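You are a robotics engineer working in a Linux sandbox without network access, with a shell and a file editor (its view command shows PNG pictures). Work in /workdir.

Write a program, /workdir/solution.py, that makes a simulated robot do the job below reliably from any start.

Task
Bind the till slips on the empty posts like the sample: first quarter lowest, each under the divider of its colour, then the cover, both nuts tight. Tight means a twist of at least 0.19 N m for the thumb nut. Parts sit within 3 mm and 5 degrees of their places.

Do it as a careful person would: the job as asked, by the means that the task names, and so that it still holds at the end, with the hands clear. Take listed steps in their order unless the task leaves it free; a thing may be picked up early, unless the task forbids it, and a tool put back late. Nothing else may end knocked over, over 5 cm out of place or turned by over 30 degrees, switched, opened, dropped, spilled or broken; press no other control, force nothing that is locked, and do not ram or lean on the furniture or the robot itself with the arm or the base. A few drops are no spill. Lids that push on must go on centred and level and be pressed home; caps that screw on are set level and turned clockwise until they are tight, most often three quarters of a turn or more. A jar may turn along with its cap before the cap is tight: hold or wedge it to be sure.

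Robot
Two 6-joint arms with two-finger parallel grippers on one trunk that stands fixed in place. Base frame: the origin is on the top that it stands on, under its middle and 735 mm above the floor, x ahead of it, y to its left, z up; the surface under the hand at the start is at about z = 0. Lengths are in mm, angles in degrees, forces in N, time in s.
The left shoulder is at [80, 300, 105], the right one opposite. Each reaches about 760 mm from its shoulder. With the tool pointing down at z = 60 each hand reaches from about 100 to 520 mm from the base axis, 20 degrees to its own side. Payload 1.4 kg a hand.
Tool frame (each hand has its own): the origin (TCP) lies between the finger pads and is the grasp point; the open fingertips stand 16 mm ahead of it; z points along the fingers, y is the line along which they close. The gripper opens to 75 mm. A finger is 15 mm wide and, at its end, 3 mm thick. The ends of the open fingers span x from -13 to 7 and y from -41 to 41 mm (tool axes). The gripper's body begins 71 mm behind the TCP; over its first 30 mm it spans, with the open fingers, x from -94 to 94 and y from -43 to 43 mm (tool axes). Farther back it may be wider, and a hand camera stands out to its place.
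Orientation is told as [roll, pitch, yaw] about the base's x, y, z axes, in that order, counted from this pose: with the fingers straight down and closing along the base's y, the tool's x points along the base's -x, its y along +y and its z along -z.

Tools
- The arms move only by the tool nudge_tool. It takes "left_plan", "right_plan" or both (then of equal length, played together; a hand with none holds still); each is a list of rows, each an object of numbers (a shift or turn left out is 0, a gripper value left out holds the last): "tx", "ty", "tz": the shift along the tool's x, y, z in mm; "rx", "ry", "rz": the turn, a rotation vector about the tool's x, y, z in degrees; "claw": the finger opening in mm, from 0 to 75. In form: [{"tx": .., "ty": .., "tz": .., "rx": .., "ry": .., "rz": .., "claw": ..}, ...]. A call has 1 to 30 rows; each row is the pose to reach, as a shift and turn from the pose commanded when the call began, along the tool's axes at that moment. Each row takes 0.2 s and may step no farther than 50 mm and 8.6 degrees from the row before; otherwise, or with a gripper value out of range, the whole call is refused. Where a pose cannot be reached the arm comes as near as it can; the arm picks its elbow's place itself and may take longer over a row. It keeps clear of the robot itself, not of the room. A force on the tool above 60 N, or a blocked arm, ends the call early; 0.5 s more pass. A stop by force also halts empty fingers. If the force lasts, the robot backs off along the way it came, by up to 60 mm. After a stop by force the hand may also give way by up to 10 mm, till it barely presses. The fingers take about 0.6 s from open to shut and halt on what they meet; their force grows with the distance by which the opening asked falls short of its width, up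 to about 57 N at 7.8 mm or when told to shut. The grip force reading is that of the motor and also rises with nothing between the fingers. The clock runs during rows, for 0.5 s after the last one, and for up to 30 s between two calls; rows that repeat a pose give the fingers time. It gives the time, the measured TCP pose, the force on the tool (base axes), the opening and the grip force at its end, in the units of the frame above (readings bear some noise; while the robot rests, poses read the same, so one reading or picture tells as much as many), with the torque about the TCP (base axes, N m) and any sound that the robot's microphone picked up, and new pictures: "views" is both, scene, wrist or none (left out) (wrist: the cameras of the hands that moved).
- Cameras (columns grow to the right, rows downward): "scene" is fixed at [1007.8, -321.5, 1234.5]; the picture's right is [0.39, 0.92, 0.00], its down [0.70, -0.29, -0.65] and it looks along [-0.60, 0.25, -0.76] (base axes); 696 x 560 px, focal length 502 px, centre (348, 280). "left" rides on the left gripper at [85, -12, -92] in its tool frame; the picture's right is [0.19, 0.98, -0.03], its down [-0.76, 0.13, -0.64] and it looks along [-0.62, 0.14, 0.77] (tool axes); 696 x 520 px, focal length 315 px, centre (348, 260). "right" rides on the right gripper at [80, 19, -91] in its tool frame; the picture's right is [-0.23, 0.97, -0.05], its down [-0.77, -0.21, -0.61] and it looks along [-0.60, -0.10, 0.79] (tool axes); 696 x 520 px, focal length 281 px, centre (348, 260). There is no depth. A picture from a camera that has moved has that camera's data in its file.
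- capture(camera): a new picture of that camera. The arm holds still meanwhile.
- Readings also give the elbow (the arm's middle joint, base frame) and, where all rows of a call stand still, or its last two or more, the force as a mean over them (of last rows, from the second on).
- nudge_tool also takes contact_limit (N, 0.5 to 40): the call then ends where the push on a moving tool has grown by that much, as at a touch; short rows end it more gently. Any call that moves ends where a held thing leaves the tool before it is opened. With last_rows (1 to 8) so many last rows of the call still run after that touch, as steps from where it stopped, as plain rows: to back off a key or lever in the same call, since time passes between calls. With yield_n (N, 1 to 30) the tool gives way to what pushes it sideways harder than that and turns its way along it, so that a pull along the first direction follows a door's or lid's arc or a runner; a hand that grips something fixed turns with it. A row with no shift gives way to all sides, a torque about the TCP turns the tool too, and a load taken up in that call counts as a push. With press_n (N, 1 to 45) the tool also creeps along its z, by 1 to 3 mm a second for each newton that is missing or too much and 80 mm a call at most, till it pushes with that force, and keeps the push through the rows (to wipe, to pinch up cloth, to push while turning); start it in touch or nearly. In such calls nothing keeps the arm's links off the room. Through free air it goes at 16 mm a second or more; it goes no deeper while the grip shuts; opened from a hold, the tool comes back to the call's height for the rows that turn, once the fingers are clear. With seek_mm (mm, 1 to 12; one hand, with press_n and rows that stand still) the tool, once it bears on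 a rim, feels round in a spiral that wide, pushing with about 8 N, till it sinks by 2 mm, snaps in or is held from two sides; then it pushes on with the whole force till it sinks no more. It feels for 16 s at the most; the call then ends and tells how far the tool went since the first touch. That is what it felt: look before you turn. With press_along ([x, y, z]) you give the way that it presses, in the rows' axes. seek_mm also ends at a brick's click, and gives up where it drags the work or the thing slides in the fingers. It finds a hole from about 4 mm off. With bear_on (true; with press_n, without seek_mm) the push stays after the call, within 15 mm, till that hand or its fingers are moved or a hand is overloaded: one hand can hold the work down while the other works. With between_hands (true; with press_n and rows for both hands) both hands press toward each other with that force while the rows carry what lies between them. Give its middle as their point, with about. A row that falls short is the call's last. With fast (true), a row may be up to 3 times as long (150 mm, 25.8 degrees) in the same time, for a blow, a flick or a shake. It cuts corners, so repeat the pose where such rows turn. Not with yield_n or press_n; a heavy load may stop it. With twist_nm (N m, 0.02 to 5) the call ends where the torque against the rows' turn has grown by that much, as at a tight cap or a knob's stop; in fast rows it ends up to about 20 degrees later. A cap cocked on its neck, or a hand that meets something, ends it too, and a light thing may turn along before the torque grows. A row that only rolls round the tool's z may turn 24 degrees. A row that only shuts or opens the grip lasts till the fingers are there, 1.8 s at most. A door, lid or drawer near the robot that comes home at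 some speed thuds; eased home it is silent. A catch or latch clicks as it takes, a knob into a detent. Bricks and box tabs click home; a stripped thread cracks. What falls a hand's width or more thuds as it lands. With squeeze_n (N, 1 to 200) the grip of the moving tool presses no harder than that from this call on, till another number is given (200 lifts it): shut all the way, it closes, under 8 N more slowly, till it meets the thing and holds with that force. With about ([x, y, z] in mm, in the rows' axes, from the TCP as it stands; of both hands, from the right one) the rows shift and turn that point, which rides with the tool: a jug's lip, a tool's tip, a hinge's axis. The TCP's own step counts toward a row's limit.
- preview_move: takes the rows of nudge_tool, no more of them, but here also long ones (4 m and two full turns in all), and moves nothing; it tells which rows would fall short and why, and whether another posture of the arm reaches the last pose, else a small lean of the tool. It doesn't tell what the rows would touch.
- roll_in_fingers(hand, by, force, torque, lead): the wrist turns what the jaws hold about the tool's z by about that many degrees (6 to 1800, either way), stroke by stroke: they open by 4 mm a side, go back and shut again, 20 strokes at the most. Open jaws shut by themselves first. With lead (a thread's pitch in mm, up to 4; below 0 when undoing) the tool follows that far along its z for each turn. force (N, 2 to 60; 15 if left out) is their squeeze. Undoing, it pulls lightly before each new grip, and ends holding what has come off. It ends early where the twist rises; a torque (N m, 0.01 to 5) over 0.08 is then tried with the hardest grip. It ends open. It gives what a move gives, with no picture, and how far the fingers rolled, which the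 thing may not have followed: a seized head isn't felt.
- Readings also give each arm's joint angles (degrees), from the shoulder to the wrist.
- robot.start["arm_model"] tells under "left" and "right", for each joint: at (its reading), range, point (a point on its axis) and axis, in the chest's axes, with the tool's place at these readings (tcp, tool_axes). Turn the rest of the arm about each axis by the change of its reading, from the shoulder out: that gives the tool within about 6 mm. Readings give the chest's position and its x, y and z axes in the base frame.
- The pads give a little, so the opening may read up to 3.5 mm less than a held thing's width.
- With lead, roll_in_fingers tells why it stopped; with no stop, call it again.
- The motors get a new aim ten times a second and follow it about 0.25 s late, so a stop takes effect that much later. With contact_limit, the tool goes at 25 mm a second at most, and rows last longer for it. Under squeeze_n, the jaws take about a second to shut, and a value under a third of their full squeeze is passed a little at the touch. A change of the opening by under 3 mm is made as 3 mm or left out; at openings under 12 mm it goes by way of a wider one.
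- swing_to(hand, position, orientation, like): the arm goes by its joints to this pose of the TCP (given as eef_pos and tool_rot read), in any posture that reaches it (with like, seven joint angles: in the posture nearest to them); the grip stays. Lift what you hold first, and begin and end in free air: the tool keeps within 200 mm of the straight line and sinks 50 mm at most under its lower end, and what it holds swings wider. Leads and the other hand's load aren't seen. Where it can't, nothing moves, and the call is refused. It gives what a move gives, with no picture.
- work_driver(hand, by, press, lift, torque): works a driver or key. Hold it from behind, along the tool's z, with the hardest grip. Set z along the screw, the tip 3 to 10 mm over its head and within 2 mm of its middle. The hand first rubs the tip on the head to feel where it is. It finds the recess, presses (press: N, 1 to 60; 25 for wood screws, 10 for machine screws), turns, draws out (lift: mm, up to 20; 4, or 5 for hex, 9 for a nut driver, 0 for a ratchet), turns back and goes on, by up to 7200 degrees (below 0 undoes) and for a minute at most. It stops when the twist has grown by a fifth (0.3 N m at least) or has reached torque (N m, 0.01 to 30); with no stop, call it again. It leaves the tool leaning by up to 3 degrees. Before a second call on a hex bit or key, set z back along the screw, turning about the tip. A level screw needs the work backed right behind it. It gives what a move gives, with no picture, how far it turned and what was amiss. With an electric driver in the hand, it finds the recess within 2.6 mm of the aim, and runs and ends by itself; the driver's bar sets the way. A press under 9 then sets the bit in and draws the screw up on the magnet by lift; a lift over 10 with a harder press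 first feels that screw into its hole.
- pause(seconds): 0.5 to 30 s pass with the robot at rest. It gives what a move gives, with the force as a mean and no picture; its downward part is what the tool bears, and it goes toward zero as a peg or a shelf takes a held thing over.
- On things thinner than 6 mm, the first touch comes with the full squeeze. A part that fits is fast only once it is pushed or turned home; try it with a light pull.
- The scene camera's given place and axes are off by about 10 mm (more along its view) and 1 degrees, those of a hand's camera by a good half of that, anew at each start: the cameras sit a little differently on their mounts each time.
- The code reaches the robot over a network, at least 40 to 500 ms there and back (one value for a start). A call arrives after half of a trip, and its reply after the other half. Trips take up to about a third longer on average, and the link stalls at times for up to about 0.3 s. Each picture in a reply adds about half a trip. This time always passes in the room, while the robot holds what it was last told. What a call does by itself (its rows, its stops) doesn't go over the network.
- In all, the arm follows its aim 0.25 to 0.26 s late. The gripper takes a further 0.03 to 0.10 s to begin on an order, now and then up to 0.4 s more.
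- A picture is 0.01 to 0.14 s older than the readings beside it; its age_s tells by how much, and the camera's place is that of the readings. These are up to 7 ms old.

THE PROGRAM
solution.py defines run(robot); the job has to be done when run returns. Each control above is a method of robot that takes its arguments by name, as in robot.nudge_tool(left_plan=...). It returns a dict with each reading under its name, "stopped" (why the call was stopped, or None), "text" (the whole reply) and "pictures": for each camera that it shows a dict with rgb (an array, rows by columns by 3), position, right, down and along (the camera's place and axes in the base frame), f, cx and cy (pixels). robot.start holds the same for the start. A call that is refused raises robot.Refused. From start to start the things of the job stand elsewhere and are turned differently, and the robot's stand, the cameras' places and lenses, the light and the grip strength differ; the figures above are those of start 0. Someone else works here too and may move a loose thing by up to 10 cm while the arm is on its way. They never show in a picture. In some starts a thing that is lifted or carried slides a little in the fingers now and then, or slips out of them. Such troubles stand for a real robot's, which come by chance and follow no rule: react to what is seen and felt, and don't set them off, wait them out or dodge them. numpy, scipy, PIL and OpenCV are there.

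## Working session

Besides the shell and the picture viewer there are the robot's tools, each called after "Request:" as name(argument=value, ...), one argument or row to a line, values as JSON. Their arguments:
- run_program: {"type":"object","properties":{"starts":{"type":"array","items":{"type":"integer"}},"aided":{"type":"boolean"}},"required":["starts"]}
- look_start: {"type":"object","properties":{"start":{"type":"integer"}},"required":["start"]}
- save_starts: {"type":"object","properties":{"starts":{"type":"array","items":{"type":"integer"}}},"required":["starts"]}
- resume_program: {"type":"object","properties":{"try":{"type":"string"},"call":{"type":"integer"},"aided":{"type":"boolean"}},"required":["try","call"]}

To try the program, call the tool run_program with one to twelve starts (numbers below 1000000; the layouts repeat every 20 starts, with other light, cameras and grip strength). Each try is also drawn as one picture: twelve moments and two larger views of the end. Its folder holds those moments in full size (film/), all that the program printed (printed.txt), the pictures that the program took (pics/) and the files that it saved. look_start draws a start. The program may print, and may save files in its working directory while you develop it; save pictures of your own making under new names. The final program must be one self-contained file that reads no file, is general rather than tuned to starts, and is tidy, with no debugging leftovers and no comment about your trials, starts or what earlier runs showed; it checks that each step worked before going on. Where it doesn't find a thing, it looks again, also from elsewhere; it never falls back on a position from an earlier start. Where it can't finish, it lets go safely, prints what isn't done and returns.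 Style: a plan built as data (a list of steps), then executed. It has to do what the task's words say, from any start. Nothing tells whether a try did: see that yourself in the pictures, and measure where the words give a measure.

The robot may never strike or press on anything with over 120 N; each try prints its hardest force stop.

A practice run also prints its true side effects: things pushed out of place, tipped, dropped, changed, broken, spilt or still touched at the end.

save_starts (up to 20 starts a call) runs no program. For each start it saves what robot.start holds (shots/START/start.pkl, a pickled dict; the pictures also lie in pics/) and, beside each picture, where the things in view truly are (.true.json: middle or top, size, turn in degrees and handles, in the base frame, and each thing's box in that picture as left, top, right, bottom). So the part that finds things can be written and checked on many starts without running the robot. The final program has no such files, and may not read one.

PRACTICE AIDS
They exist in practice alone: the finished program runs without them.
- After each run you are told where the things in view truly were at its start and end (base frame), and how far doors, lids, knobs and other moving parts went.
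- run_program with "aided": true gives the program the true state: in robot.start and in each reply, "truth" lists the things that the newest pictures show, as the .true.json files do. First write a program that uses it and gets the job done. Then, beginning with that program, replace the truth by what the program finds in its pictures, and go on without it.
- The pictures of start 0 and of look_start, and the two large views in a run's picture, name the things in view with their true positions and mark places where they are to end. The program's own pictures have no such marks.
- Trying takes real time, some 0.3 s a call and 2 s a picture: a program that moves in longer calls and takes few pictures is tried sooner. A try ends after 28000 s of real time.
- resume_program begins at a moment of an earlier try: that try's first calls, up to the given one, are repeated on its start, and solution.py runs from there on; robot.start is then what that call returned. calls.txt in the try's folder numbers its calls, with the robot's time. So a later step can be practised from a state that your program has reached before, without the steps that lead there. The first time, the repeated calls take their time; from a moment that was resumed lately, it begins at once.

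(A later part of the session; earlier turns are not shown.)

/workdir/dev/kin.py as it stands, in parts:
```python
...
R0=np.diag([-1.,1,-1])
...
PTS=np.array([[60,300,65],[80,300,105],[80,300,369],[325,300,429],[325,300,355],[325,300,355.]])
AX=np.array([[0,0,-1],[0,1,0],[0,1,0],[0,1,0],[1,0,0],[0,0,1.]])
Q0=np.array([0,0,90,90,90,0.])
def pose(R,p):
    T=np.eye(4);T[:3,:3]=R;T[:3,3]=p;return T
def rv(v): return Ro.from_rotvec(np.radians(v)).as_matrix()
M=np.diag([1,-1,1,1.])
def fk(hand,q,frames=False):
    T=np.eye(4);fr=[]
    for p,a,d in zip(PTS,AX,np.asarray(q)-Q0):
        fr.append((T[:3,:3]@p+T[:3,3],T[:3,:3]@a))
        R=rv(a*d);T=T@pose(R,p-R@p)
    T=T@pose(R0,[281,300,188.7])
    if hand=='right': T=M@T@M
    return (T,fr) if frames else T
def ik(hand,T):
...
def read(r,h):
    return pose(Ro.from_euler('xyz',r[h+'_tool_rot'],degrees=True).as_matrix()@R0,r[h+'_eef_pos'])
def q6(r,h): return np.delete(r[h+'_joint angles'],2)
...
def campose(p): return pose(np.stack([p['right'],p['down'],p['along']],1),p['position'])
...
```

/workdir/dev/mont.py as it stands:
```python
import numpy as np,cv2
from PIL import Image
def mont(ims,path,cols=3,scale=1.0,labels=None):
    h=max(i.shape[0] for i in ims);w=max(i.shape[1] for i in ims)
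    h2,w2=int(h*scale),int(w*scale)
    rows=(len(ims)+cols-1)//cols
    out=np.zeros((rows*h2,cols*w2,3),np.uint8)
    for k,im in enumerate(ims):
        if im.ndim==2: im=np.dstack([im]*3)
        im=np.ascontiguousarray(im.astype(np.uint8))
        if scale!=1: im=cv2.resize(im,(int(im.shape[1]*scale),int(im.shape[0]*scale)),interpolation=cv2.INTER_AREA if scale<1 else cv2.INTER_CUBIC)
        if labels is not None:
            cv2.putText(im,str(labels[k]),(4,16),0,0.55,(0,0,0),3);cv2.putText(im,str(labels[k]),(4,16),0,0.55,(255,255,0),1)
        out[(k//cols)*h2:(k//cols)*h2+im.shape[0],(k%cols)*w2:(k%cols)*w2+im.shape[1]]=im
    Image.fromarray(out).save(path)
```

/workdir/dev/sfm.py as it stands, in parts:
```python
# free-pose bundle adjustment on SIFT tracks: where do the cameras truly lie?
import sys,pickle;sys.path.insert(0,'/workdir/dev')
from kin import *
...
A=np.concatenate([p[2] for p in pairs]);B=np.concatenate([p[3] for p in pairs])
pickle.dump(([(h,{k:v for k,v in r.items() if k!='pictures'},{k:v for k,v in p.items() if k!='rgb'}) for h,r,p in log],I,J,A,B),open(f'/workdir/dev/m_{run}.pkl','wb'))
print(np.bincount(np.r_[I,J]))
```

```bash
cd /workdir; cat > dev/sfm2.py <<'E'
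import sys,pickle;sys.path.insert(0,'/workdir/dev')
from kin import *
import scipy.sparse as sp
from scipy.sparse.csgraph import connected_components
from scipy.sparse.linalg import spsolve
np.set_printoptions(precision=2,suppress=True,linewidth=200)
run=sys.argv[1]
log,I,J,A,B=pickle.load(open(f'/workdir/dev/m_{run}.pkl','rb'))
obs,inv=np.unique(np.round(np.r_[np.c_[I,A],np.c_[J,B]],2),axis=0,return_inverse=True)
n=len(I);G=sp.coo_matrix((np.ones(n),(inv[:n],inv[n:])),shape=(len(obs),)*2)
_,lab=connected_components(G,directed=False)
cnt=np.bincount(lab);keep=(cnt[lab]>=4)&(cnt[lab]<70)
obs=obs[keep];_,lab=np.unique(lab[keep],return_inverse=True)
ci=obs[:,0].astype(int);f=np.array([l[2]['f'] for l in log])[ci]
uv=(obs[:,1:]-[347.5,259.5])/f[:,None]
def orth(C):
    C=C.copy();C[:3,:3]=Ro.from_matrix(C[:3,:3]).as_matrix();return C
C0=np.array([orth(campose(l[2])) for l in log]);C=C0.copy()
d=np.einsum('nij,nj->ni',C[ci,:3,:3],np.c_[uv,np.ones(len(uv))]);g=C[ci,:3,3]+d*((10-C[ci,2,3])/d[:,2])[:,None]
P=np.array([np.median(g[lab==k],0) for k in range(lab.max()+1)])
nc=len(C);N=len(uv)
def skew(v):
    S=np.zeros(v.shape[:-1]+(3,3));S[...,0,1]=-v[...,2];S[...,0,2]=v[...,1];S[...,1,2]=-v[...,0];return S-np.swapaxes(S,-1,-2)
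for it,c in enumerate([20]*4+[8]*4+[3]*5+[1]*5+[.5]*8):
    Rt=np.swapaxes(C[ci,:3,:3],1,2);x=np.einsum('nij,nj->ni',Rt,P[lab]-C[ci,:3,3])
    r=(x[:,:2]/x[:,2:]-uv)*f[:,None]
    Jp=np.zeros((N,2,3));Jp[:,0,0]=Jp[:,1,1]=1/x[:,2];Jp[:,:,2]=-x[:,:2]/x[:,2:]**2;Jp*=f[:,None,None]
    w=1/np.sqrt(1+(r**2).sum(1)/c**2)/c
    Jc=np.concatenate([-Jp,Jp@skew(x),Jp@Rt],2)*w[:,None,None]
    cols=np.c_[ci[:,None]*6+np.arange(6),nc*6+lab[:,None]*3+np.arange(3)]
    Jm=sp.csr_matrix((Jc.ravel(),(np.repeat(np.arange(2*N),9),np.repeat(cols,2,0).ravel())),shape=(2*N,nc*6+P.size))
    D=np.linalg.inv(C0)@C;e=np.c_[D[:,:3,3],Ro.from_matrix(D[:,:3,:3]).as_rotvec()]
    pw=np.r_[np.tile([1/20.**2]*3+[1/.15**2]*3,nc),np.tile([1e-6,1e-6,1e-2 if c>3 else 1e-6],len(P))]
    pe=np.r_[e.ravel(),((P-[0,0,10])*[0,0,1]).ravel()]
    Hs=(Jm.T@Jm+sp.diags(pw)).tocsc();gs=-Jm.T@(r*w[:,None]).ravel()-pw*pe
    dx=np.linalg.solve(Hs.toarray(),gs)
    for k in range(nc): C[k]=C[k]@pose(Ro.from_rotvec(dx[6*k+3:6*k+6]).as_matrix(),dx[6*k:6*k+3])
    P+=dx[nc*6:].reshape(-1,3)
print(len(P),N,np.median(np.hypot(*r.T)))
rad=np.hypot(*uv.T);rr=(r*uv).sum(1)/rad
print('radial',[round(np.median(rr[(rad>a)&(rad<a+.2)]),3) for a in np.arange(0,1.3,.2)])
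pickle.dump((log,C0,C,P),open(f'/workdir/dev/c_{run}.pkl','wb'))
if len(sys.argv)>2:
  for k,(h,rd,p) in enumerate(log):
    T=read(rd,h);X=np.linalg.inv(T)@C0[k];D=np.linalg.inv(T)@C[k]@np.linalg.inv(X)
    print(h[0],np.round(q6(rd,h)),D[:3,3],Ro.from_matrix(D[:3,:3]).as_rotvec(degrees=True))
E
time python3 dev/sfm2.py 005_start0 v; for s in 4 9; do python3 dev/sfm2.py 005_start$s; done
```

```text
1178 13220 0.2525066375785471
radial [np.float64(0.0), np.float64(0.002), np.float64(-0.002), np.float64(-0.005), np.float64(-0.006), np.float64(0.015), np.float64(-0.001)]
l [ 0. 26. 76. 79. 90.  0.] [2.31 4.95 4.19] [0.83 0.72 0.4 ]
l [ 0. -0. 80. 80. 90.  0.] [-0.33  0.95  3.49] [0.28 0.87 0.94]
l [  -8.  -12.  101.   67.  100. -107.] [-5.33 -1.34  3.01] [ 0.63 -0.54  1.05]
l [  11.   27.   68.   79.   86. -103.] [-2.08 -3.4   6.32] [ 0.82 -0.43  0.46]
l [ 58.   5. 107.  82. 138. -82.] [-4.76 -1.77 12.54] [ 3.07 -0.59  1.97]
l [ 31. -18. 117.  64. 120. -65.] [-3.15 -0.67  5.94] [1.74 0.78 1.89]
l [ 41.  12.  90.  76. 128. -64.] [-0.59 -1.79 11.54] [2.56 0.76 1.66]
l [ 45. -19. 121.  63. 123. -59.] [-2.08 -0.13  7.69] [2.07 1.28 1.9 ]
l [ 37.   2. 103.  79. 116. -47.] [-1.69 -1.45  7.52] [1.86 0.98 1.11]
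l [ 23.  -6. 104.  82.  90.   4.] [-0.5  -0.08  5.18] [0.37 1.21 0.53]
l [ -7.  -7. 109.  73.  67.  13.] [ 0.47 -0.66  3.5 ] [0.61 0.05 0.59]
l [ -9.  -2. 102.  84.  63.  15.] [ 0.63 -1.16  4.37] [ 1.04 -0.35  0.62]
l [  5.  -3. 102.  80.  71.  24.] [0.21 0.9  4.49] [0.5  0.26 0.17]
l [-26.  16.  84.  81.  58.  43.] [ 0.43  3.92 -0.56] [1.58 0.24 0.56]
l [17.  1. 99. 58. 71. 44.] [-2.43  4.47  5.95] [-0.68  0.46  0.66]
l [ 23. -11. 114.  58.  76.  50.] [-2.51  4.15  6.33] [-0.8   0.41  0.54]
l [-13.  -2. 108.  68.  47.  72.] [1.99 3.13 2.35] [1.15 0.4  0.73]
l [-12.   1. 107.  61.  50.  76.] [0.01 3.52 1.02] [0.93 0.33 0.55]
l [-12.  11.  97.  71.  55.  81.] [-0.12  5.34  1.1 ] [0.9  0.77 0.53]
l [14. -5. 91. 79. 83. 89.] [-1.91  5.19  5.93] [-0.66  0.07  0.64]
l [ 43.  -7. 105.  64.  97.  99.] [-3.88  6.31 10.4 ] [-1.86 -0.27  1.13]
l [ 39. -19.  75.  86.  81. 103.] [ 3.39  4.02 14.1 ] [-1.37 -0.77  1.57]
l [ 21.  10.  94.  54.  91. 104.] [-7.96  6.81  7.58] [-1.25 -0.36  1.1 ]
l [ -1. -12.  83.  84.  77. 107.] [0.07 6.54 4.63] [-0.28  0.    1.  ]
r [ 0. 27. 74. 82. 90.  0.] [-7.14 13.43  0.27] [-1.93 -1.44 -0.58]
r [ 0. -1. 80. 80. 90.  0.] [-5.75 10.57 -0.93] [-2.22 -1.48 -0.09]
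r [  31.   21.   76.   83.  102. -110.] [-2.22 -3.17 -4.47] [ 2.59 -0.65  0.2 ]
r [  44.  -13.   87.   76.  113. -101.] [-0.05 -0.77 -3.9 ] [ 2.4  -1.37  1.08]
r [ 67.  -0. 113.  62. 138. -95.] [-1.21  1.48 -6.09] [ 2.41 -1.    1.89]
r [ 47.   9.  88.  69. 127. -93.] [-3.6  -0.22 -5.43] [ 2.41 -1.59  1.3 ]
r [ 32.   3. 101.  67. 104. -90.] [-4.82 -1.78 -3.73] [ 2.14 -1.68  0.2 ]
r [ 57. -13. 103.  62. 115. -82.] [-3.52  1.15 -5.39] [ 2.   -1.97  1.06]
r [ 52.  -8. 112.  56. 129. -76.] [-4.5   1.16 -5.36] [ 1.75 -2.27  1.38]
r [22. 18. 93. 73. 45. 19.] [ 0.78  9.19 -2.16] [-1.47 -0.01 -1.66]
r [ 10.  14. 101.  82.  44.  36.] [ 0.12  8.96 -2.02] [-1.2   0.35 -1.96]
r [  7.   2. 104.  67.  50.  39.] [ 1.38 10.2  -2.74] [-1.76  0.73 -1.32]
r [54. 18. 80. 71. 90. 47.] [ 3.5  12.98 -6.71] [-2.77 -0.34 -0.33]
r [ 17. -10.  84.  78.  40.  69.] [ 3.5   7.45 -6.53] [-1.5   1.64 -1.22]
r [ 32. -16. 112.  66.  81.  74.] [ 2.52 11.07 -5.87] [-2.56  1.25 -0.26]
r [ 15. -19. 115.  63.  58.  79.] [ 4.15  9.83 -5.62] [-1.69  1.74 -0.94]
r [25. 34. 51. 78. 50. 87.] [ 6.96  7.38 -4.39] [-1.18  1.68 -0.96]
r [ 48.  -5. 115.  39.  69.  88.] [ 6.88  9.27 -8.24] [-2.02  1.63 -0.55]
r [  4. -11.  96.  72.  45.  88.] [ 3.49  8.34 -5.1 ] [-0.88  2.06 -0.91]
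r [  9.   4. 100.  62.  42.  88.] [ 4.99  7.57 -4.28] [-0.81  1.73 -1.02]
r [ 30. -17. 128.  31.  65.  90.] [ 6.49  9.96 -7.35] [-1.83  2.01 -0.35]
r [ 29.  -1. 105.  59.  79.  91.] [ 7.5   9.83 -6.41] [-1.91  1.95 -0.61]
r [ -3.  -2. 109.  52.  42.  96.] [ 6.3   7.4  -2.84] [-0.3   2.05 -0.86]
r [39. 32. 58. 79. 80. 98.] [10.28  7.72 -6.55] [-1.75  1.91 -0.65]
1522 15184 0.24360385184989475
radial [np.float64(-0.012), np.float64(-0.004), np.float64(0.001), np.float64(-0.005), np.float64(0.002), np.float64(0.003), np.float64(-0.001)]
1320 13607 0.2581388101391097
radial [np.float64(-0.01), np.float64(0.001), np.float64(-0.003), np.float64(0.007), np.float64(-0.002), np.float64(0.0), np.float64(-0.023)]
real	0m14.526s
user	0m13.901s
sys	0m0.820s
```

```bash
cd /workdir; cat > dev/sfm3.py <<'E'
import sys,pickle;sys.path.insert(0,'/workdir/dev')
from kin import *
from scipy.optimize import least_squares
np.set_printoptions(precision=2,suppress=True,linewidth=200)
def grav(q):
    T,fr=fk('left',q,True)
    P=[f[0] for f in fr]
    ms=[(1,1.3,(P[1]+P[2])/2),(2,1.0,(P[2]+P[3])/2),(3,0.45,(P[3]+P[4])/2),(4,0.4,P[4]),(5,0.7,(T@[-35,0,-100,1])[:3])]
    return np.array([sum(np.cross(c-fr[j][0],[0,0,-9.81*m])@fr[j][1] for k,m,c in ms if k>=j) for j in range(6)])/1000
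for run in ['005_start0','005_start4','005_start9']:
    log,C0,C,P=pickle.load(open(f'/workdir/dev/c_{run}.pkl','rb'))
    for h in ['left','right']:
        ks=[k for k,l in enumerate(log) if l[0]==h]
        Q=np.array([ik(h,read(log[k][1],h)) for k in ks]);dq=np.sign(np.diff(Q,axis=0));ks=ks[1:];Q=Q[1:]
        Xs=[np.linalg.inv(read(log[k][1],h))@C0[k] for k in ks];G=np.array([grav(q) for q in Q])
        def res(x,use,full=False):
            B=pose(rv(x[3:6]),x[:3]);X=pose(rv(x[9:12]),x[6:9]);o=[]
            for n,k in enumerate(ks):
                q=Q[n]+x[13:19]+use[0]*x[19:25]*G[n]+use[1]*x[25:31]*(Q[n]-Q0)/100+use[2]*x[31:37]*dq[n]+use[3]*x[37:43]*np.tanh(G[n]/0.02)
                Ck=C[k].copy();Ck[:3,3]=(Ck[:3,3]-[400,100,0])*(1+x[12]/100)+[400,100,0]
                D=np.linalg.inv(B@fk(h,q)@X)@Ck@np.linalg.inv(Xs[n])
                o.append(np.r_[D[:3,3],4*Ro.from_matrix(D[:3,:3]).as_rotvec(degrees=True)])
            if full: return np.array(o)
            return np.r_[np.ravel(o),x*0.03]
        print(run,h)
        for use in [(0,0,0,0),(1,0,0,0),(0,1,0,0),(1,0,0,1),(1,1,1,1)]:
            s=least_squares(res,np.zeros(43),args=(use,),max_nfev=6);o=res(s.x,use,True);x=s.x
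            print(use,'rms',np.sqrt((o**2).mean(0))/[1,1,1,4,4,4])
            if use in((1,0,0,1),(1,1,1,1)): print('   B',x[:6],'X',x[6:12],'s',x[12:13],'off',x[13:19],'\n   g',x[20:25],'gain',x[25:31],'dir',x[31:37],'play',x[40:43])
E
python3 dev/sfm3.py
```

```text
005_start0 left
(0, 0, 0, 0) rms [0.54 0.28 0.36 0.1  0.1  0.14]
(1, 0, 0, 0) rms [0.47 0.23 0.26 0.05 0.07 0.1 ]
(0, 1, 0, 0) rms [0.48 0.25 0.28 0.07 0.08 0.1 ]
(1, 0, 0, 1) rms [0.44 0.22 0.26 0.04 0.06 0.1 ]
   B [ 0.22 -0.08  1.96  1.19 -1.27  0.22] X [-2.7   2.27 11.27  0.05  0.24  0.26] s [0.75] off [-1.64  0.45  0.02  0.28 -1.93 -1.99] 
   g [0.05 0.05 0.37 1.04 7.87] gain [-0. -0. -0. -0.  0. -0.] dir [-0. -0. -0. -0.  0. -0.] play [ 0.08  0.08 -0.24]
(1, 1, 1, 1) rms [0.27 0.16 0.2  0.03 0.04 0.05]
   B [ 0.2  -0.42  0.99  1.2  -1.17  0.17] X [-3.39  2.29 11.64  0.06  0.22  0.22] s [0.38] off [-1.7   0.42  0.    0.39 -1.91 -1.99] 
   g [0.03 0.06 0.26 0.08 4.59] gain [ 0.16  0.08 -0.3  -0.14 -0.36  0.01] dir [-0.1  -0.01 -0.01 -0.04 -0.01 -0.02] play [ 0.07  0.17 -0.12]
005_start0 right
(0, 0, 0, 0) rms [0.64 0.29 0.39 0.08 0.1  0.16]
(1, 0, 0, 0) rms [0.56 0.31 0.33 0.07 0.07 0.11]
(0, 1, 0, 0) rms [0.6  0.31 0.34 0.08 0.06 0.11]
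(1, 0, 0, 1) rms [0.57 0.29 0.33 0.07 0.06 0.1 ]
   B [ 0.35 -2.97  6.47  0.97 -0.12  0.09] X [ 2.68  4.21 -4.1  -0.18  0.23 -1.2 ] s [0.8] off [ 1.12 -0.05 -0.   -2.2  -0.71  1.99] 
   g [0.04 0.07 0.27 0.75 2.72] gain [ 0.  0. -0.  0. -0.  0.] dir [-0.  0. -0.  0. -0.  0.] play [ 0.1   0.09 -0.11]
(1, 1, 1, 1) rms [0.42 0.26 0.24 0.05 0.04 0.06]
   B [ 0.36 -2.85  5.54  0.96 -0.16  0.16] X [ 2.44  4.14 -4.25 -0.2   0.19 -1.16] s [0.57] off [ 1.09 -0.32  0.3  -2.25 -0.71  2.01] 
   g [ 0.16 -0.05  0.16  1.17 -1.27] gain [ 0.01 -1.8  -0.12 -0.24  0.23 -0.03] dir [-0.1  -0.01 -0.04 -0.02 -0.01 -0.01] play [ 0.14  0.01 -0.  ]
005_start4 left
(0, 0, 0, 0) rms [0.52 0.31 0.44 0.11 0.12 0.14]
(1, 0, 0, 0) rms [0.44 0.32 0.23 0.06 0.08 0.11]
(0, 1, 0, 0) rms [0.46 0.33 0.26 0.09 0.08 0.09]
(1, 0, 0, 1) rms [0.44 0.28 0.22 0.05 0.07 0.1 ]
   B [ 2.31 10.36 -3.6   1.06 -1.57 -0.34] X [-1.69  2.26  5.2  -0.22  0.52 -1.91] s [0.87] off [-0.07 -0.06  0.   -0.43 -1.04  0.2 ] 
   g [0.06 0.08 0.34 0.75 8.77] gain [ 0.  0.  0. -0. -0. -0.] dir [-0. -0. -0. -0. -0.  0.] play [ 0.08  0.05 -0.25]
(1, 1, 1, 1) rms [0.38 0.24 0.18 0.04 0.06 0.07]
   B [ 2.26 10.34 -3.35  1.04 -1.64 -0.27] X [-1.62  2.29  5.42 -0.23  0.53 -1.92] s [0.86] off [-0.02 -0.12  0.12 -0.41 -1.05  0.16] 
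   g [0.12 0.02 0.37 1.84 4.25] gain [-0.04 -0.82  0.03  0.3   0.55  0.01] dir [-0.07 -0.01  0.01 -0.03 -0.02  0.03] play [ 0.1  -0.04 -0.1 ]
005_start4 right
(0, 0, 0, 0) rms [0.67 0.44 0.39 0.1  0.08 0.12]
(1, 0, 0, 0) rms [0.5  0.34 0.31 0.07 0.06 0.09]
(0, 1, 0, 0) rms [0.54 0.38 0.3  0.06 0.06 0.09]
(1, 0, 0, 1) rms [0.49 0.34 0.32 0.06 0.07 0.08]
   B [ 0.08  3.68 -4.82  0.76 -1.73  1.58] X [-0.51  3.86 -5.86  0.21 -0.49 -1.46] s [0.82] off [-2.36 -0.03  0.41  1.42 -1.07  1.48] 
   g [0.05 0.   0.5  0.49 3.83] gain [-0.  0.  0.  0.  0. -0.] dir [ 0. -0.  0.  0. -0.  0.] play [ 0.07  0.14 -0.15]
(1, 1, 1, 1) rms [0.27 0.23 0.17 0.04 0.04 0.04]
   B [ 0.23  2.84 -4.93  0.74 -1.76  1.4 ] X [-0.24  3.82 -5.45  0.23 -0.52 -1.44] s [0.94] off [-2.23  0.06  0.24  1.58 -1.1   1.48] 
   g [ 0.06 -0.    0.48  0.67  1.05] gain [ 0.23 -0.14  0.34  0.22  0.11  0.02] dir [-0.12  0.01  0.01  0.02 -0.03  0.02] play [0.1  0.08 0.01]
005_start9 left
(0, 0, 0, 0) rms [0.42 0.36 0.41 0.11 0.11 0.15]
(1, 0, 0, 0) rms [0.33 0.35 0.28 0.06 0.06 0.1 ]
(0, 1, 0, 0) rms [0.36 0.32 0.32 0.08 0.07 0.09]
(1, 0, 0, 1) rms [0.35 0.32 0.27 0.04 0.06 0.08]
   B [ 2.48  6.98 -8.64  0.95 -1.25 -1.69] X [ 3.11  3.06 -1.39 -0.42  0.28 -2.98] s [0.85] off [-1.95  0.16  0.05  1.63 -0.59  0.63] 
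   g [0.05 0.07 0.4  0.85 9.73] gain [-0.  0. -0.  0.  0.  0.] dir [-0. -0. -0.  0. -0. -0.] play [ 0.08  0.05 -0.27]
(1, 1, 1, 1) rms [0.17 0.25 0.21 0.05 0.05 0.05]
   B [ 2.36  6.53 -8.67  0.93 -1.22 -1.7 ] X [ 2.65  3.11 -0.91 -0.42  0.27 -3.  ] s [0.65] off [-1.98  0.03  0.17  1.68 -0.57  0.6 ] 
   g [0.09 0.03 0.32 0.25 3.12] gain [ 0.11 -0.8  -0.15  0.12 -0.21  0.04] dir [-0.08  0.02  0.   -0.04 -0.02  0.01] play [ 0.11  0.12 -0.03]
005_start9 right
(0, 0, 0, 0) rms [0.7  0.44 0.55 0.11 0.1  0.1 ]
(1, 0, 0, 0) rms [0.6  0.33 0.36 0.07 0.08 0.1 ]
(0, 1, 0, 0) rms [0.61 0.35 0.38 0.07 0.08 0.08]
(1, 0, 0, 1) rms [0.58 0.31 0.34 0.05 0.07 0.09]
   B [-0.    0.63 -4.72  0.75 -1.19  0.16] X [  5.31   4.12 -10.37  -0.06  -0.07  -1.63] s [1.12] off [ 0.04  0.18 -0.24 -1.48 -0.16  1.52] 
   g [0.05 0.13 0.25 0.36 4.14] gain [-0. -0. -0. -0. -0. -0.] dir [ 0. -0. -0. -0. -0. -0.] play [ 0.28  0.26 -0.16]
(1, 1, 1, 1) rms [0.3  0.22 0.26 0.03 0.05 0.03]
   B [ 0.04  0.55 -5.04  0.76 -1.27  0.14] X [ 5.19  4.01 -9.87 -0.03 -0.12 -1.59] s [0.97] off [ 0.02  0.21 -0.3  -1.29 -0.17  1.52] 
   g [0.07 0.13 0.21 0.61 2.45] gain [ 0.21 -0.33  0.08  0.22  0.07 -0.03] dir [-0.13 -0.   -0.01 -0.03 -0.03 -0.01] play [ 0.19  0.14 -0.08]
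```

```bash
cd /workdir; cat > dev/sfm4.py <<'E'
import sys,pickle;sys.path.insert(0,'/workdir/dev')
from kin import *
from scipy.optimize import least_squares
np.set_printoptions(precision=3,suppress=True,linewidth=200)
def grav(q):
    T,fr=fk('left',q,True)
    P=[f[0] for f in fr]
    ms=[(1,1.3,(P[1]+P[2])/2),(2,1.0,(P[2]+P[3])/2),(3,0.45,(P[3]+P[4])/2),(4,0.4,P[4]),(5,0.7,(T@[-35,0,-100,1])[:3])]
    return np.array([sum(np.cross(c-fr[j][0],[0,0,-9.81*m])@fr[j][1] for k,m,c in ms if k>=j) for j in range(6)])/1000
def fkv(h,Q):
    T=np.tile(np.eye(4),(len(Q),1,1))
    for j in range(6):
        R=rv(AX[j]*(Q[:,j:j+1]-Q0[j]));S=np.tile(np.eye(4),(len(Q),1,1));S[:,:3,:3]=R;S[:,:3,3]=PTS[j]-R@PTS[j];T=T@S
    T=T@pose(R0,[281,300,188.7])
    return M@T@M if h=='right' else T
D=[]
runs=['005_start0','005_start4','005_start9']
for run in runs:
    log,C0,C,P=pickle.load(open(f'/workdir/dev/c_{run}.pkl','rb'))
    for h in ['left','right']:
        ks=[k for k,l in enumerate(log) if l[0]==h]
        Q=np.array([ik(h,read(log[k][1],h)) for k in ks]);dq=np.sign(np.diff(Q,axis=0))[1:];ks=ks[2:];Q=Q[2:]
        D.append((h,Q,dq,np.array([np.linalg.inv(read(log[k][1],h))@C0[k] for k in ks]),np.array([grav(q) for q in Q]),C[ks]))
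def res(x,use,full=False):
    o=[];c=x[:24].reshape(4,6)*use
    for n,(h,Q,dq,Xs,G,C) in enumerate(D):
        g=x[24+(n//2)*7:][:7];a=x[45+n*12:][:12]
        q=Q+a[:6]+c[0]*G+c[1]*dq+c[2]*np.tanh(G/0.01)+c[3]*(Q-Q0)/100
        C=C.copy();C[:,:3,3]=(C[:,:3,3]-[400,100,0])*(1+g[6]/100)+[400,100,0]
        E=np.linalg.inv(fkv(h,q)@Xs@pose(rv(a[9:]),a[6:9]))@pose(rv(g[3:6]),g[:3])@C
        o.append(np.c_[E[:,:3,3],5*Ro.from_matrix(E[:,:3,:3]).as_rotvec(degrees=True)])
    o=np.concatenate(o)
    return o if full else np.r_[o.ravel(),x[:45]*.001,(x[45:].reshape(6,12)*.25/([1.5]*6+[4,4,8,.4,.4,.4])).ravel()]
z=[0]*6
for use in [[z,z,z,z],[[0,1,1,1,1,0],z,z,z],[[0,1,1,1,1,1],[1]*6,[0,0,0,0,1,1],[1]*6],[[0,1,1,1,1,0],[1,0,0,0,0,0],[0,0,0,0,1,0],z]]:
    s=least_squares(res,np.zeros(117),args=(np.array(use),),max_nfev=8);x=s.x
    print('rms',np.sqrt((res(x,np.array(use),True)**2).mean(0))/[1,1,1,5,5,5]);print(x[:24].reshape(4,6))
print(x[24:45].reshape(3,7));print(x[45:].reshape(6,12))
for n,run in enumerate(runs):
    log,C0,C,P=pickle.load(open(f'/workdir/dev/c_{run}.pkl','rb'));g=x[24+n*7:][:7]
    C[:,:3,3]=(C[:,:3,3]-[400,100,0])*(1+g[6]/100)+[400,100,0];C=pose(rv(g[3:6]),g[:3])@C
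    P=((P-[400,100,0])*(1+g[6]/100)+[400,100,0])@rv(g[3:6]).T+g[:3]
    pickle.dump((C,P),open(f'/workdir/dev/t_{run}.pkl','wb'))
    for t in log[0][1]['truth']:
        if 'bundle' in t['name'] or 'back' in t['name']:
            m=np.hypot(*(P[:,:2]-t['centre'][:2]).T)<28;print(t['name'],t['foot_top_z'],np.round(np.median(P[m,2]),1),end='; ')
    print()
E
python3 dev/sfm4.py
```

```text
rms [0.559 0.601 0.55  0.12  0.105 0.146]
[[0. 0. 0. 0. 0. 0.]
 [0. 0. 0. 0. 0. 0.]
 [0. 0. 0. 0. 0. 0.]
 [0. 0. 0. 0. 0. 0.]]
rms [0.549 0.523 0.392 0.096 0.08  0.115]
[[ 0.     0.051 -0.001  0.561  0.877 -0.   ]
 [-0.    -0.    -0.     0.     0.     0.   ]
 [-0.     0.     0.     0.     0.    -0.   ]
 [ 0.     0.     0.     0.    -0.     0.   ]]
rms [0.435 0.389 0.336 0.085 0.069 0.073]
[[ 0.     0.087 -0.024  0.335  0.72   2.861]
 [-0.103 -0.003  0.003 -0.023 -0.021  0.012]
 [ 0.     0.    -0.     0.     0.036 -0.041]
 [ 0.07  -0.977 -0.636 -0.66  -0.049 -0.005]]
rms [0.501 0.4   0.387 0.09  0.074 0.076]
[[ 0.     0.043  0.005  0.548  0.788 -0.   ]
 [-0.094  0.     0.     0.     0.    -0.   ]
 [-0.    -0.    -0.    -0.     0.028  0.   ]
 [-0.     0.    -0.    -0.     0.     0.   ]]
[[-0.868  1.942 -3.487 -1.159  0.768 -0.658  0.32 ]
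 [-6.247 -7.714  5.224 -0.951  1.626 -0.285  0.238]
 [-6.218 -4.409  8.342 -0.855  1.232  0.931  0.416]]
[[ -1.314   0.549   0.507   0.019  -1.809  -2.275   1.346  -3.925  11.584   0.222  -0.066   0.084]
 [  0.596   0.195   0.254  -1.796  -0.868   0.952   4.174   0.185  -4.652   0.112   0.155   0.072]
 [  0.457  -0.099   0.421  -0.316  -0.988   1.846   2.449   0.4     6.292   0.409   0.416   0.06 ]
 [ -1.173   0.005   0.718   1.571  -0.923  -0.019   4.734   2.435  -3.929  -0.541  -0.043  -0.183]
 [ -1.273   0.246   0.606   1.574  -0.53    3.227   4.444  -0.094  -1.035   0.166   0.553   0.083]
 [  1.037   0.45   -0.24   -0.81   -0.139  -0.15    3.523   1.371 -11.335  -0.178   0.074  -0.043]]
file back [3.0, 70.0] 3.1; yellow slip bundle [3.0, 12.0] 2.8; green slip bundle [3.0, 12.0] 3.3; blue slip bundle [3.0, 12.0] 3.8; pink slip bundle [3.0, 12.0] 4.8; 
file back [-4.0, 67.0] 1.0; yellow slip bundle [-4.0, 6.0] 2.1; green slip bundle [-7.0, 9.0] 1.2; blue slip bundle [-4.0, 6.0] 2.6; pink slip bundle [-4.0, 6.0] 2.6; 
file back [2.0, 72.0] 5.5; yellow slip bundle [2.0, 11.0] 5.2; green slip bundle [2.0, 11.0] 5.3; blue slip bundle [2.0, 11.0] 6.3; pink slip bundle [2.0, 11.0] 4.7; 
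```

```bash
cd /workdir; cat > dev/t1.py <<'E'
import sys,pickle;sys.path.insert(0,'/workdir/dev')
from kin import *
from mont import *
A=np.array([[1.346,-3.925,11.584,0.222,-0.066,0.084],[4.174,0.185,-4.652,0.112,0.155,0.072],[2.449,0.4,6.292,0.409,0.416,0.06],[4.734,2.435,-3.929,-0.541,-0.043,-0.183],[4.444,-0.094,-1.035,0.166,0.553,0.083],[3.523,1.371,-11.335,-0.178,0.074,-0.043]])
ims=[];n=0
for run in ['005_start0','005_start4','005_start9']:
    log=pickle.load(open(f'/workdir/runs/{run}/log.pkl','rb'))
    for h in ['left','right']:
        L=[l for l in log if l[0]==h];p=L[0][2]
        im=np.percentile(np.stack([l[2]['rgb'] for l in L]),85,axis=0).astype(np.uint8)
        X0=np.linalg.inv(read(L[0][1],h))@campose(p);X1=X0@pose(rv(A[n,3:]),A[n,:3]);n+=1
        for sg in (-1,1):
            P=np.array([[x,sg*37.5,z,1] for x,z in [(-13,16),(0,16),(7,16),(0,0)]])
            uv=[]
            for X in (X0,X1):
                c=P@np.linalg.inv(X).T;uv.append(c[:,:2]/c[:,2:3]*p['f']+[347.5,259.5])
            o=np.round(uv[1][1]).astype(int)-[40,30]
            cr=cv2.resize(((im[o[1]:o[1]+80,o[0]:o[0]+80]/255)**.6*255).astype(np.uint8),None,fx=4,fy=4,interpolation=cv2.INTER_CUBIC)
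            for u,col in zip(uv,[(255,0,0),(0,255,0)]):
                for a in u: cv2.circle(cr,tuple(np.round((a-o+.5)*4-.5).astype(int)),2,col,-1)
            ims.append(cr)
mont(ims,'/workdir/v/a.png',4)
E
python3 dev/t1.py
```

```text
(no output)
```

View /workdir/v/a.png

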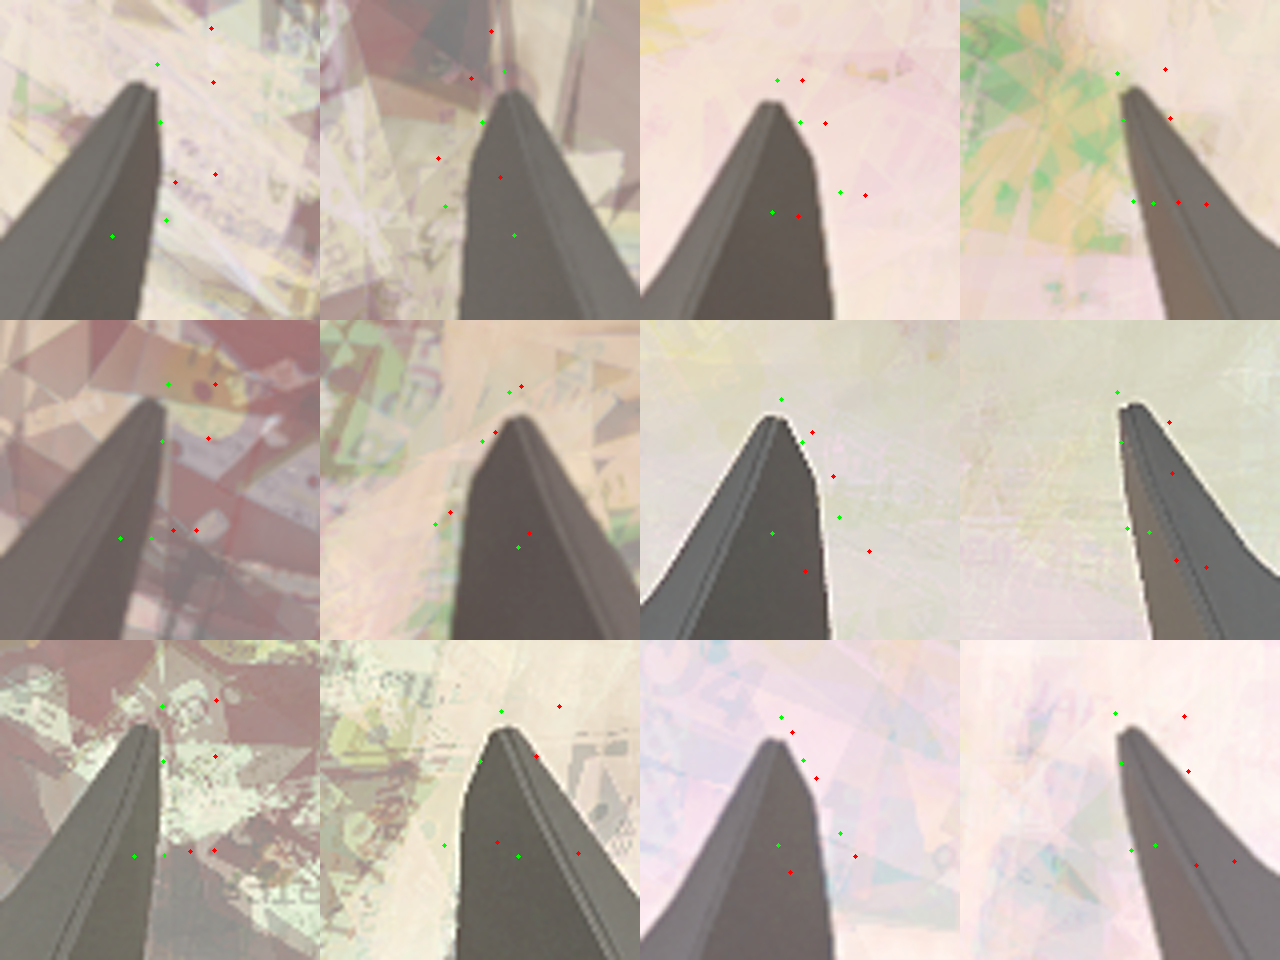

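```bash
cd /workdir; cat > dev/t2.py <<'E'
import sys,pickle;sys.path.insert(0,'/workdir/dev')
from kin import *
from mont import *
run='005_start4'
log=pickle.load(open(f'/workdir/runs/{run}/log.pkl','rb'))
log=[l for l in log if abs(q6(l[1],l[0])[0]+30)>1 or abs(q6(l[1],l[0])[1]+20)>1]
C,P=pickle.load(open(f'/workdir/dev/t_{run}.pkl','rb'))
masks={}
for h in ['left','right']:
    st=np.stack([l[2]['rgb'].max(2) for l in log if l[0]==h])
    masks[h]=cv2.erode((np.percentile(st,95,axis=0)>150).astype(np.uint8),np.ones((9,9)))
ims=[];lab=[]
for t in log[0][1]['truth']:
    if not any(k in t['name'] for k in ['divider','blue slip','cover','back','finished','yellow slip']): continue
    R=rv([0,0,t['yaw']]);loc=(P-t['centre'])@R
    m=(abs(loc[:,0])<70)&(abs(loc[:,1])<26)
    if 'fini' in t['name']: m&=P[:,2]>40
    z=np.median(P[m,2]);T=pose(R,[*t['centre'][:2],z])
    if t['tilt']>0:
        w=np.ones(m.sum());Am=np.c_[loc[m,:2],w]
        for i in range(20):
            co=np.linalg.lstsq(Am*w[:,None],P[m,2]*w,rcond=None)[0];w=1/np.sqrt(1+(Am@co-P[m,2])**2/.1)
        T=pose(R@rv(np.degrees([co[1],-co[0],0])),[*t['centre'][:2],co[2]])
    acc=0;ws=1e-20
    for l,c in zip(log,C):
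        p=l[2];K=np.array([[p['f'],0,347.5],[0,p['f'],259.5],[0,0,1]])
        Hm=K@(np.linalg.inv(c)@T)[:3]@np.array([[1/3,0,-100],[0,-1/3,45],[0,0,0],[0,0,1]])
        d=c[:3,3]-T[:3,3];w=(d[2]/np.linalg.norm(d))**8/(np.linalg.norm(d)/200)**4
        mm=cv2.warpPerspective(masks[l[0]],Hm,(600,270),flags=cv2.WARP_INVERSE_MAP)[...,None]*w
        acc=acc+mm*cv2.warpPerspective(p['rgb'],Hm,(600,270),flags=cv2.INTER_CUBIC|cv2.WARP_INVERSE_MAP);ws=ws+mm
    ims.append(acc/ws);lab.append(f"{t['name']} {t['size']} z{z:.1f}")
mont(ims,'/workdir/v/a.png',3,labels=lab)
p=pickle.load(open('/workdir/shots/6/start.pkl','rb'))['pictures']['left']['rgb'];q=pickle.load(open('/workdir/shots/10/start.pkl','rb'))['pictures']['left']['rgb'];r=pickle.load(open('/workdir/shots/5/start.pkl','rb'))['pictures']['left']['rgb']
mont([p[60:160,160:260],q[110:210,0:100],r[230:330,280:380],q[55:155,355:455]],'/workdir/v/b.png',4,4)
E
python3 dev/t2.py
```

```text
(no output)
```

View /workdir/v/a.png

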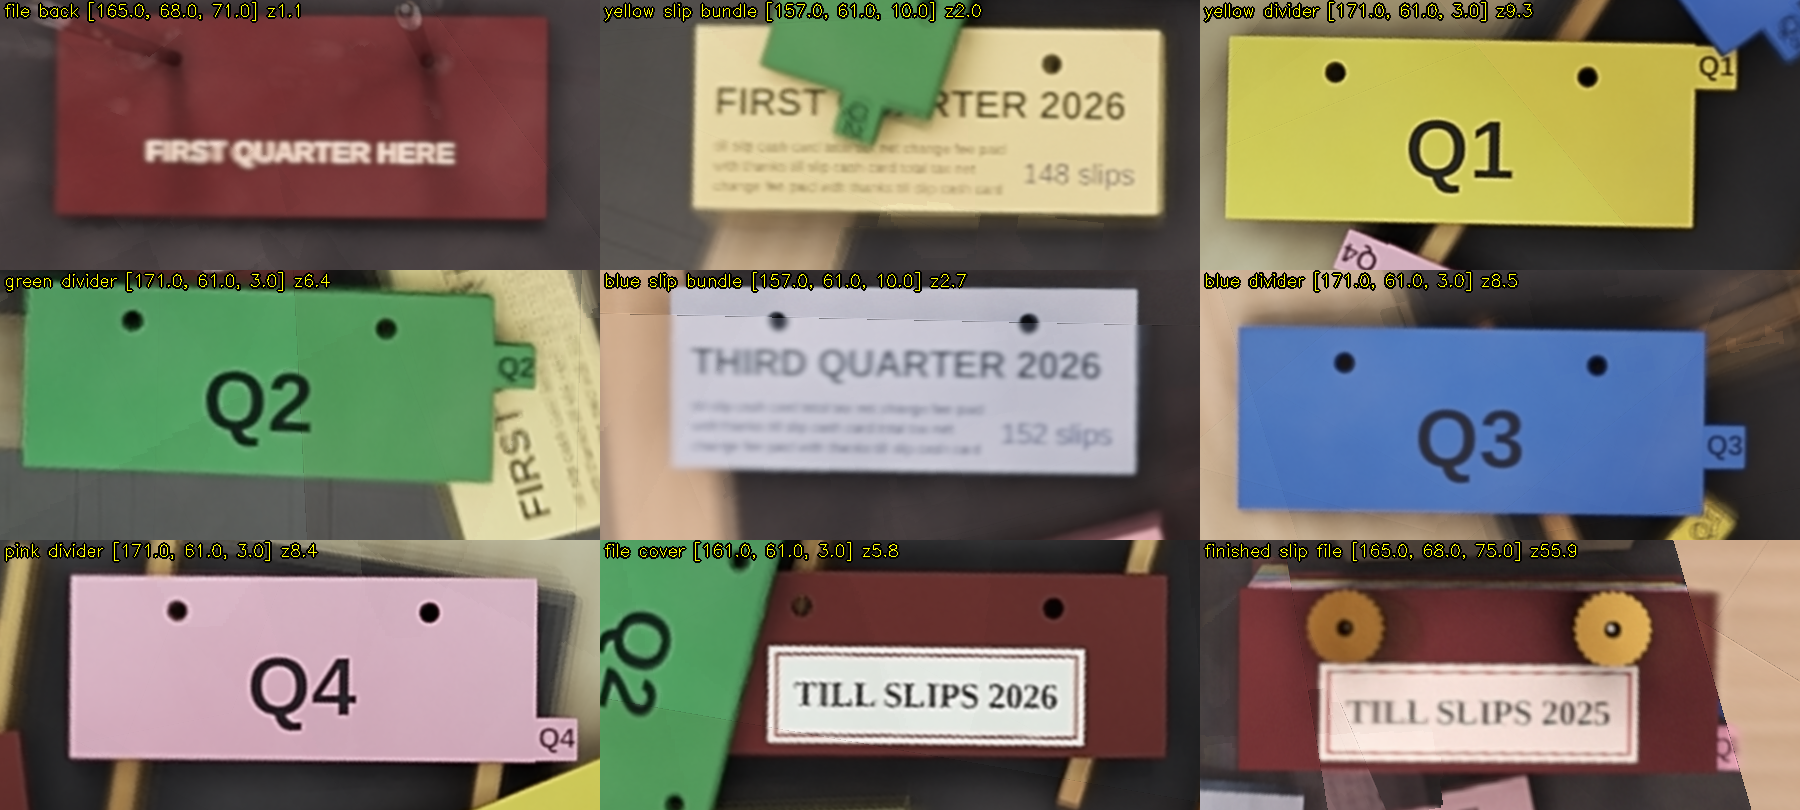

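View /workdir/v/b.png

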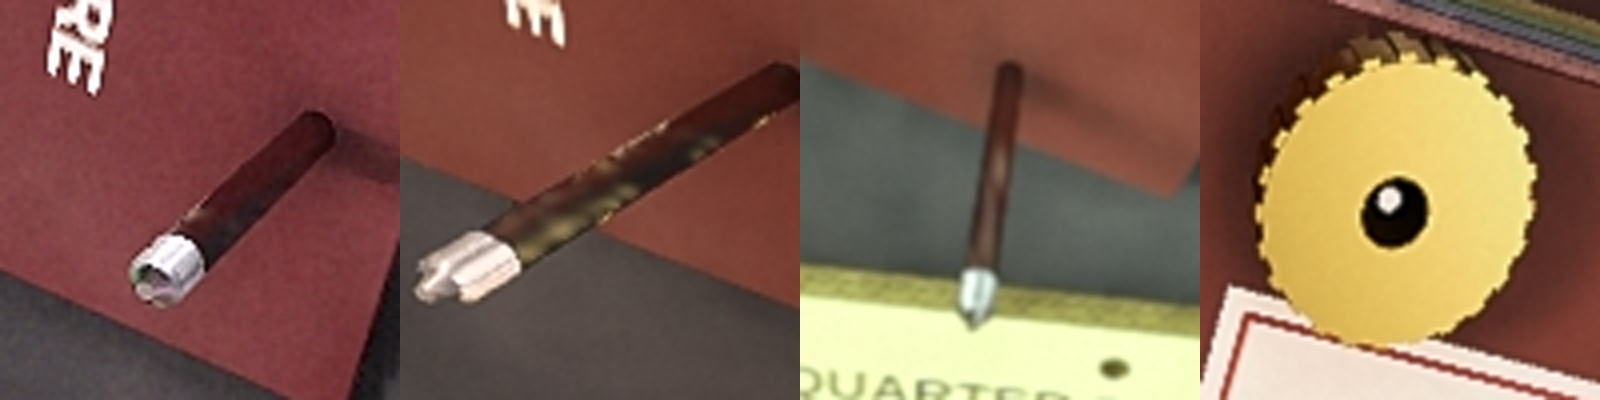

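```bash
cd /workdir; cat > dev/t3.py <<'E'
import sys,pickle;sys.path.insert(0,'/workdir/dev')
from kin import *
np.set_printoptions(precision=2,suppress=True,linewidth=200)
al=np.array([-.62,.13,.77]);al/=np.linalg.norm(al);rt=np.array([.19,.98,0]);rt-=al*(rt@al);rt/=np.linalg.norm(rt)
X=pose(np.stack([rt,np.cross(al,rt),al],1),[81,-17,-91])
def fkv(Q):
    T=np.tile(np.eye(4),(len(Q),1,1))
    for j in range(6):
        R=rv(AX[j]*(Q[:,j:j+1]-Q0[j]));S=np.tile(np.eye(4),(len(Q),1,1));S[:,:3,:3]=R;S[:,:3,3]=PTS[j]-R@PTS[j];T=T@S
    return T@pose(R0,[281,300,188.7])
rng=np.random.default_rng(0)
Q=np.round(rng.uniform([-60,-25,15,30,35,-112],[80,60,130,84,145,112],(400000,6)))
T=fkv(Q);C=T@X
hit=C[:,:3,3]-C[:,:3,2]*(C[:,2,3]/C[:,2,2])[:,None]
ok=(T[:,2,3]>165)&(C[:,2,3]>215)&(C[:,2,2]<-.8)&(hit[:,0]>250)&(hit[:,0]<560)&(hit[:,1]>-80)&(hit[:,1]<600)&(T[:,1,3]>-60)&(np.hypot(C[:,0,3],C[:,1,3])>170)&(np.hypot(T[:,0,3],T[:,1,3])>170)&(np.hypot(C[:,0,3]-60,C[:,1,3]-300)>150)
Q,T,C,hit=Q[ok][:5000],T[ok][:5000],C[ok][:5000],hit[ok][:5000];print(ok.sum())
g=np.array([[x,y,0,1] for x in range(140,641,30) for y in range(-100,721,30)],float)
c=np.einsum('nij,gj->ngi',np.linalg.inv(C),g);uv=c[...,:2]/c[...,2:3]*340
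vis=(c[...,2]>0)&(abs(uv[...,0])<330)&(uv[...,1]>-245)&((uv[...,1]<-20)|((uv[...,1]<120)&(abs(uv[...,0]+25)<70))|((uv[...,1]<60)&(abs(uv[...,0]+25)>200)))
d=np.linalg.norm(c[...,:3],axis=-1);qual=vis*np.clip((C[:,2,3,None]/d)*300/d,0,.8)**2
core=(g[:,1]<200)&(g[:,0]>220)&(g[:,0]<520)
def jac(Q):
    C=fkv(Q)@X;Ci=np.linalg.inv(C);J=[]
    def dd(C2):
        D=Ci@C2;return np.c_[D[:,:3,3]/.5,Ro.from_matrix(D[:,:3,:3]).as_rotvec(degrees=True)/.1]
    for j in range(6): J.append(dd(fkv(Q+np.eye(6)[j]*.1)@X)*15)
    for j in range(6): e=np.eye(6)[j]*[4,4,8,.4,.4,.4]*.1;J.append(dd(C@pose(rv(e[3:]),e[:3]))*10)
    for j in range(6): e=np.eye(6)[j]*[30,30,30,3,3,3]*.1;J.append(dd(pose(rv(e[3:]),e[:3])@C)*10)
    return np.stack(J,-1)
J=jac(Q);Hs=np.einsum('nij,nik->njk',J,J)*np.clip(qual[:,core].sum(1)/15,0.2,1)[:,None,None]
sel=list(rng.choice(len(Q),10))
for rep in range(4):
  for k in range(10):
    o=sel[:k]+sel[k+1:]
    cov=np.linalg.inv(np.eye(18)+Hs[o].sum(0)+Hs)
    err=np.sqrt(cov[:,6,6]*16+cov[:,7,7]*16+cov[:,8,8]*64)
    cv=np.exp(-(qual[o].sum(0)+qual)/.6).mean(1)
    sel[k]=np.argmin(err+5*cv)
  print(err[sel[k]],cv[sel[k]])
sel.sort(key=lambda k:(Q[k,5]>-40,Q[k,5]>40,Q[k,0]))
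for k in sel: print(Q[k].astype(int).tolist(),T[k,:3,3].round(),C[k,:3,3].round(),hit[k].round())
print((qual[sel].sum(0).reshape(17,-1)*10).astype(int)[::2,::2])
E
python3 dev/t3.py
```

```text
4645
1.0760610790473581 0.1390971258309898
1.0601135967743502 0.1327656419189698
1.0663813049408661 0.13128344900646544
1.0663813049408661 0.13128344900646544
[-21, 19, 74, 83, 123, -107] [370. 554. 213.] [362. 572. 334.] [379. 538.   0.]
[-10, 10, 96, 81, 131, -70] [313. 487. 186.] [286. 475. 305.] [348. 518.   0.]
[2, -13, 117, 73, 138, -109] [300. 443. 208.] [304. 430. 330.] [296. 481.   0.]
[37, 3, 88, 83, 120, -98] [377. 212. 230.] [379. 244. 349.] [385. 166.   0.]
[10, 12, 89, 82, 38, 26] [310. 111. 216.] [258. 161. 316.] [410. -12.   0.]
[-43, 13, 92, 79, 40, 103] [408. 412. 208.] [425. 457. 322.] [392. 321.   0.]
[-41, 12, 68, 84, 61, 109] [419. 457. 277.] [438. 450. 399.] [395. 467.   0.]
[6, -13, 98, 80, 76, 59] [287. 199. 219.] [227. 151. 315.] [411. 287.   0.]
[16, 32, 69, 81, 49, 84] [407.  53. 170.] [418.  47. 293.] [388.  47.   0.]
[34, 9, 70, 81, 81, 105] [337.  31. 258.] [305. -18. 366.] [412. 125.   0.]
[[ 2  7 13 13  6  9  6  8  9  9 10 13 11  5]
 [ 6 14 16 16 22  9  6  9 20 12  6 16 14 11]
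 [ 8 17 19 13 19 15  9  5 11 10 16 18 17 13]
 [15 17 19 18 14 15 15 11 18 27 23 23 20 14]
 [15 17 18 25 27 21 17 20 11 17 24 16 16 13]
 [13 15 19 22 12 19 20 20 19 12 11  9 14 12]
 [11 13 10 12 15 16 18 17 13 17 15 14 12  9]
 [ 9 14 10  9  7 11 13 14 11 15 13 11 12 10]
 [ 5 10 10  5  5  5  6  6  8  9 10  8  9  7]]
```

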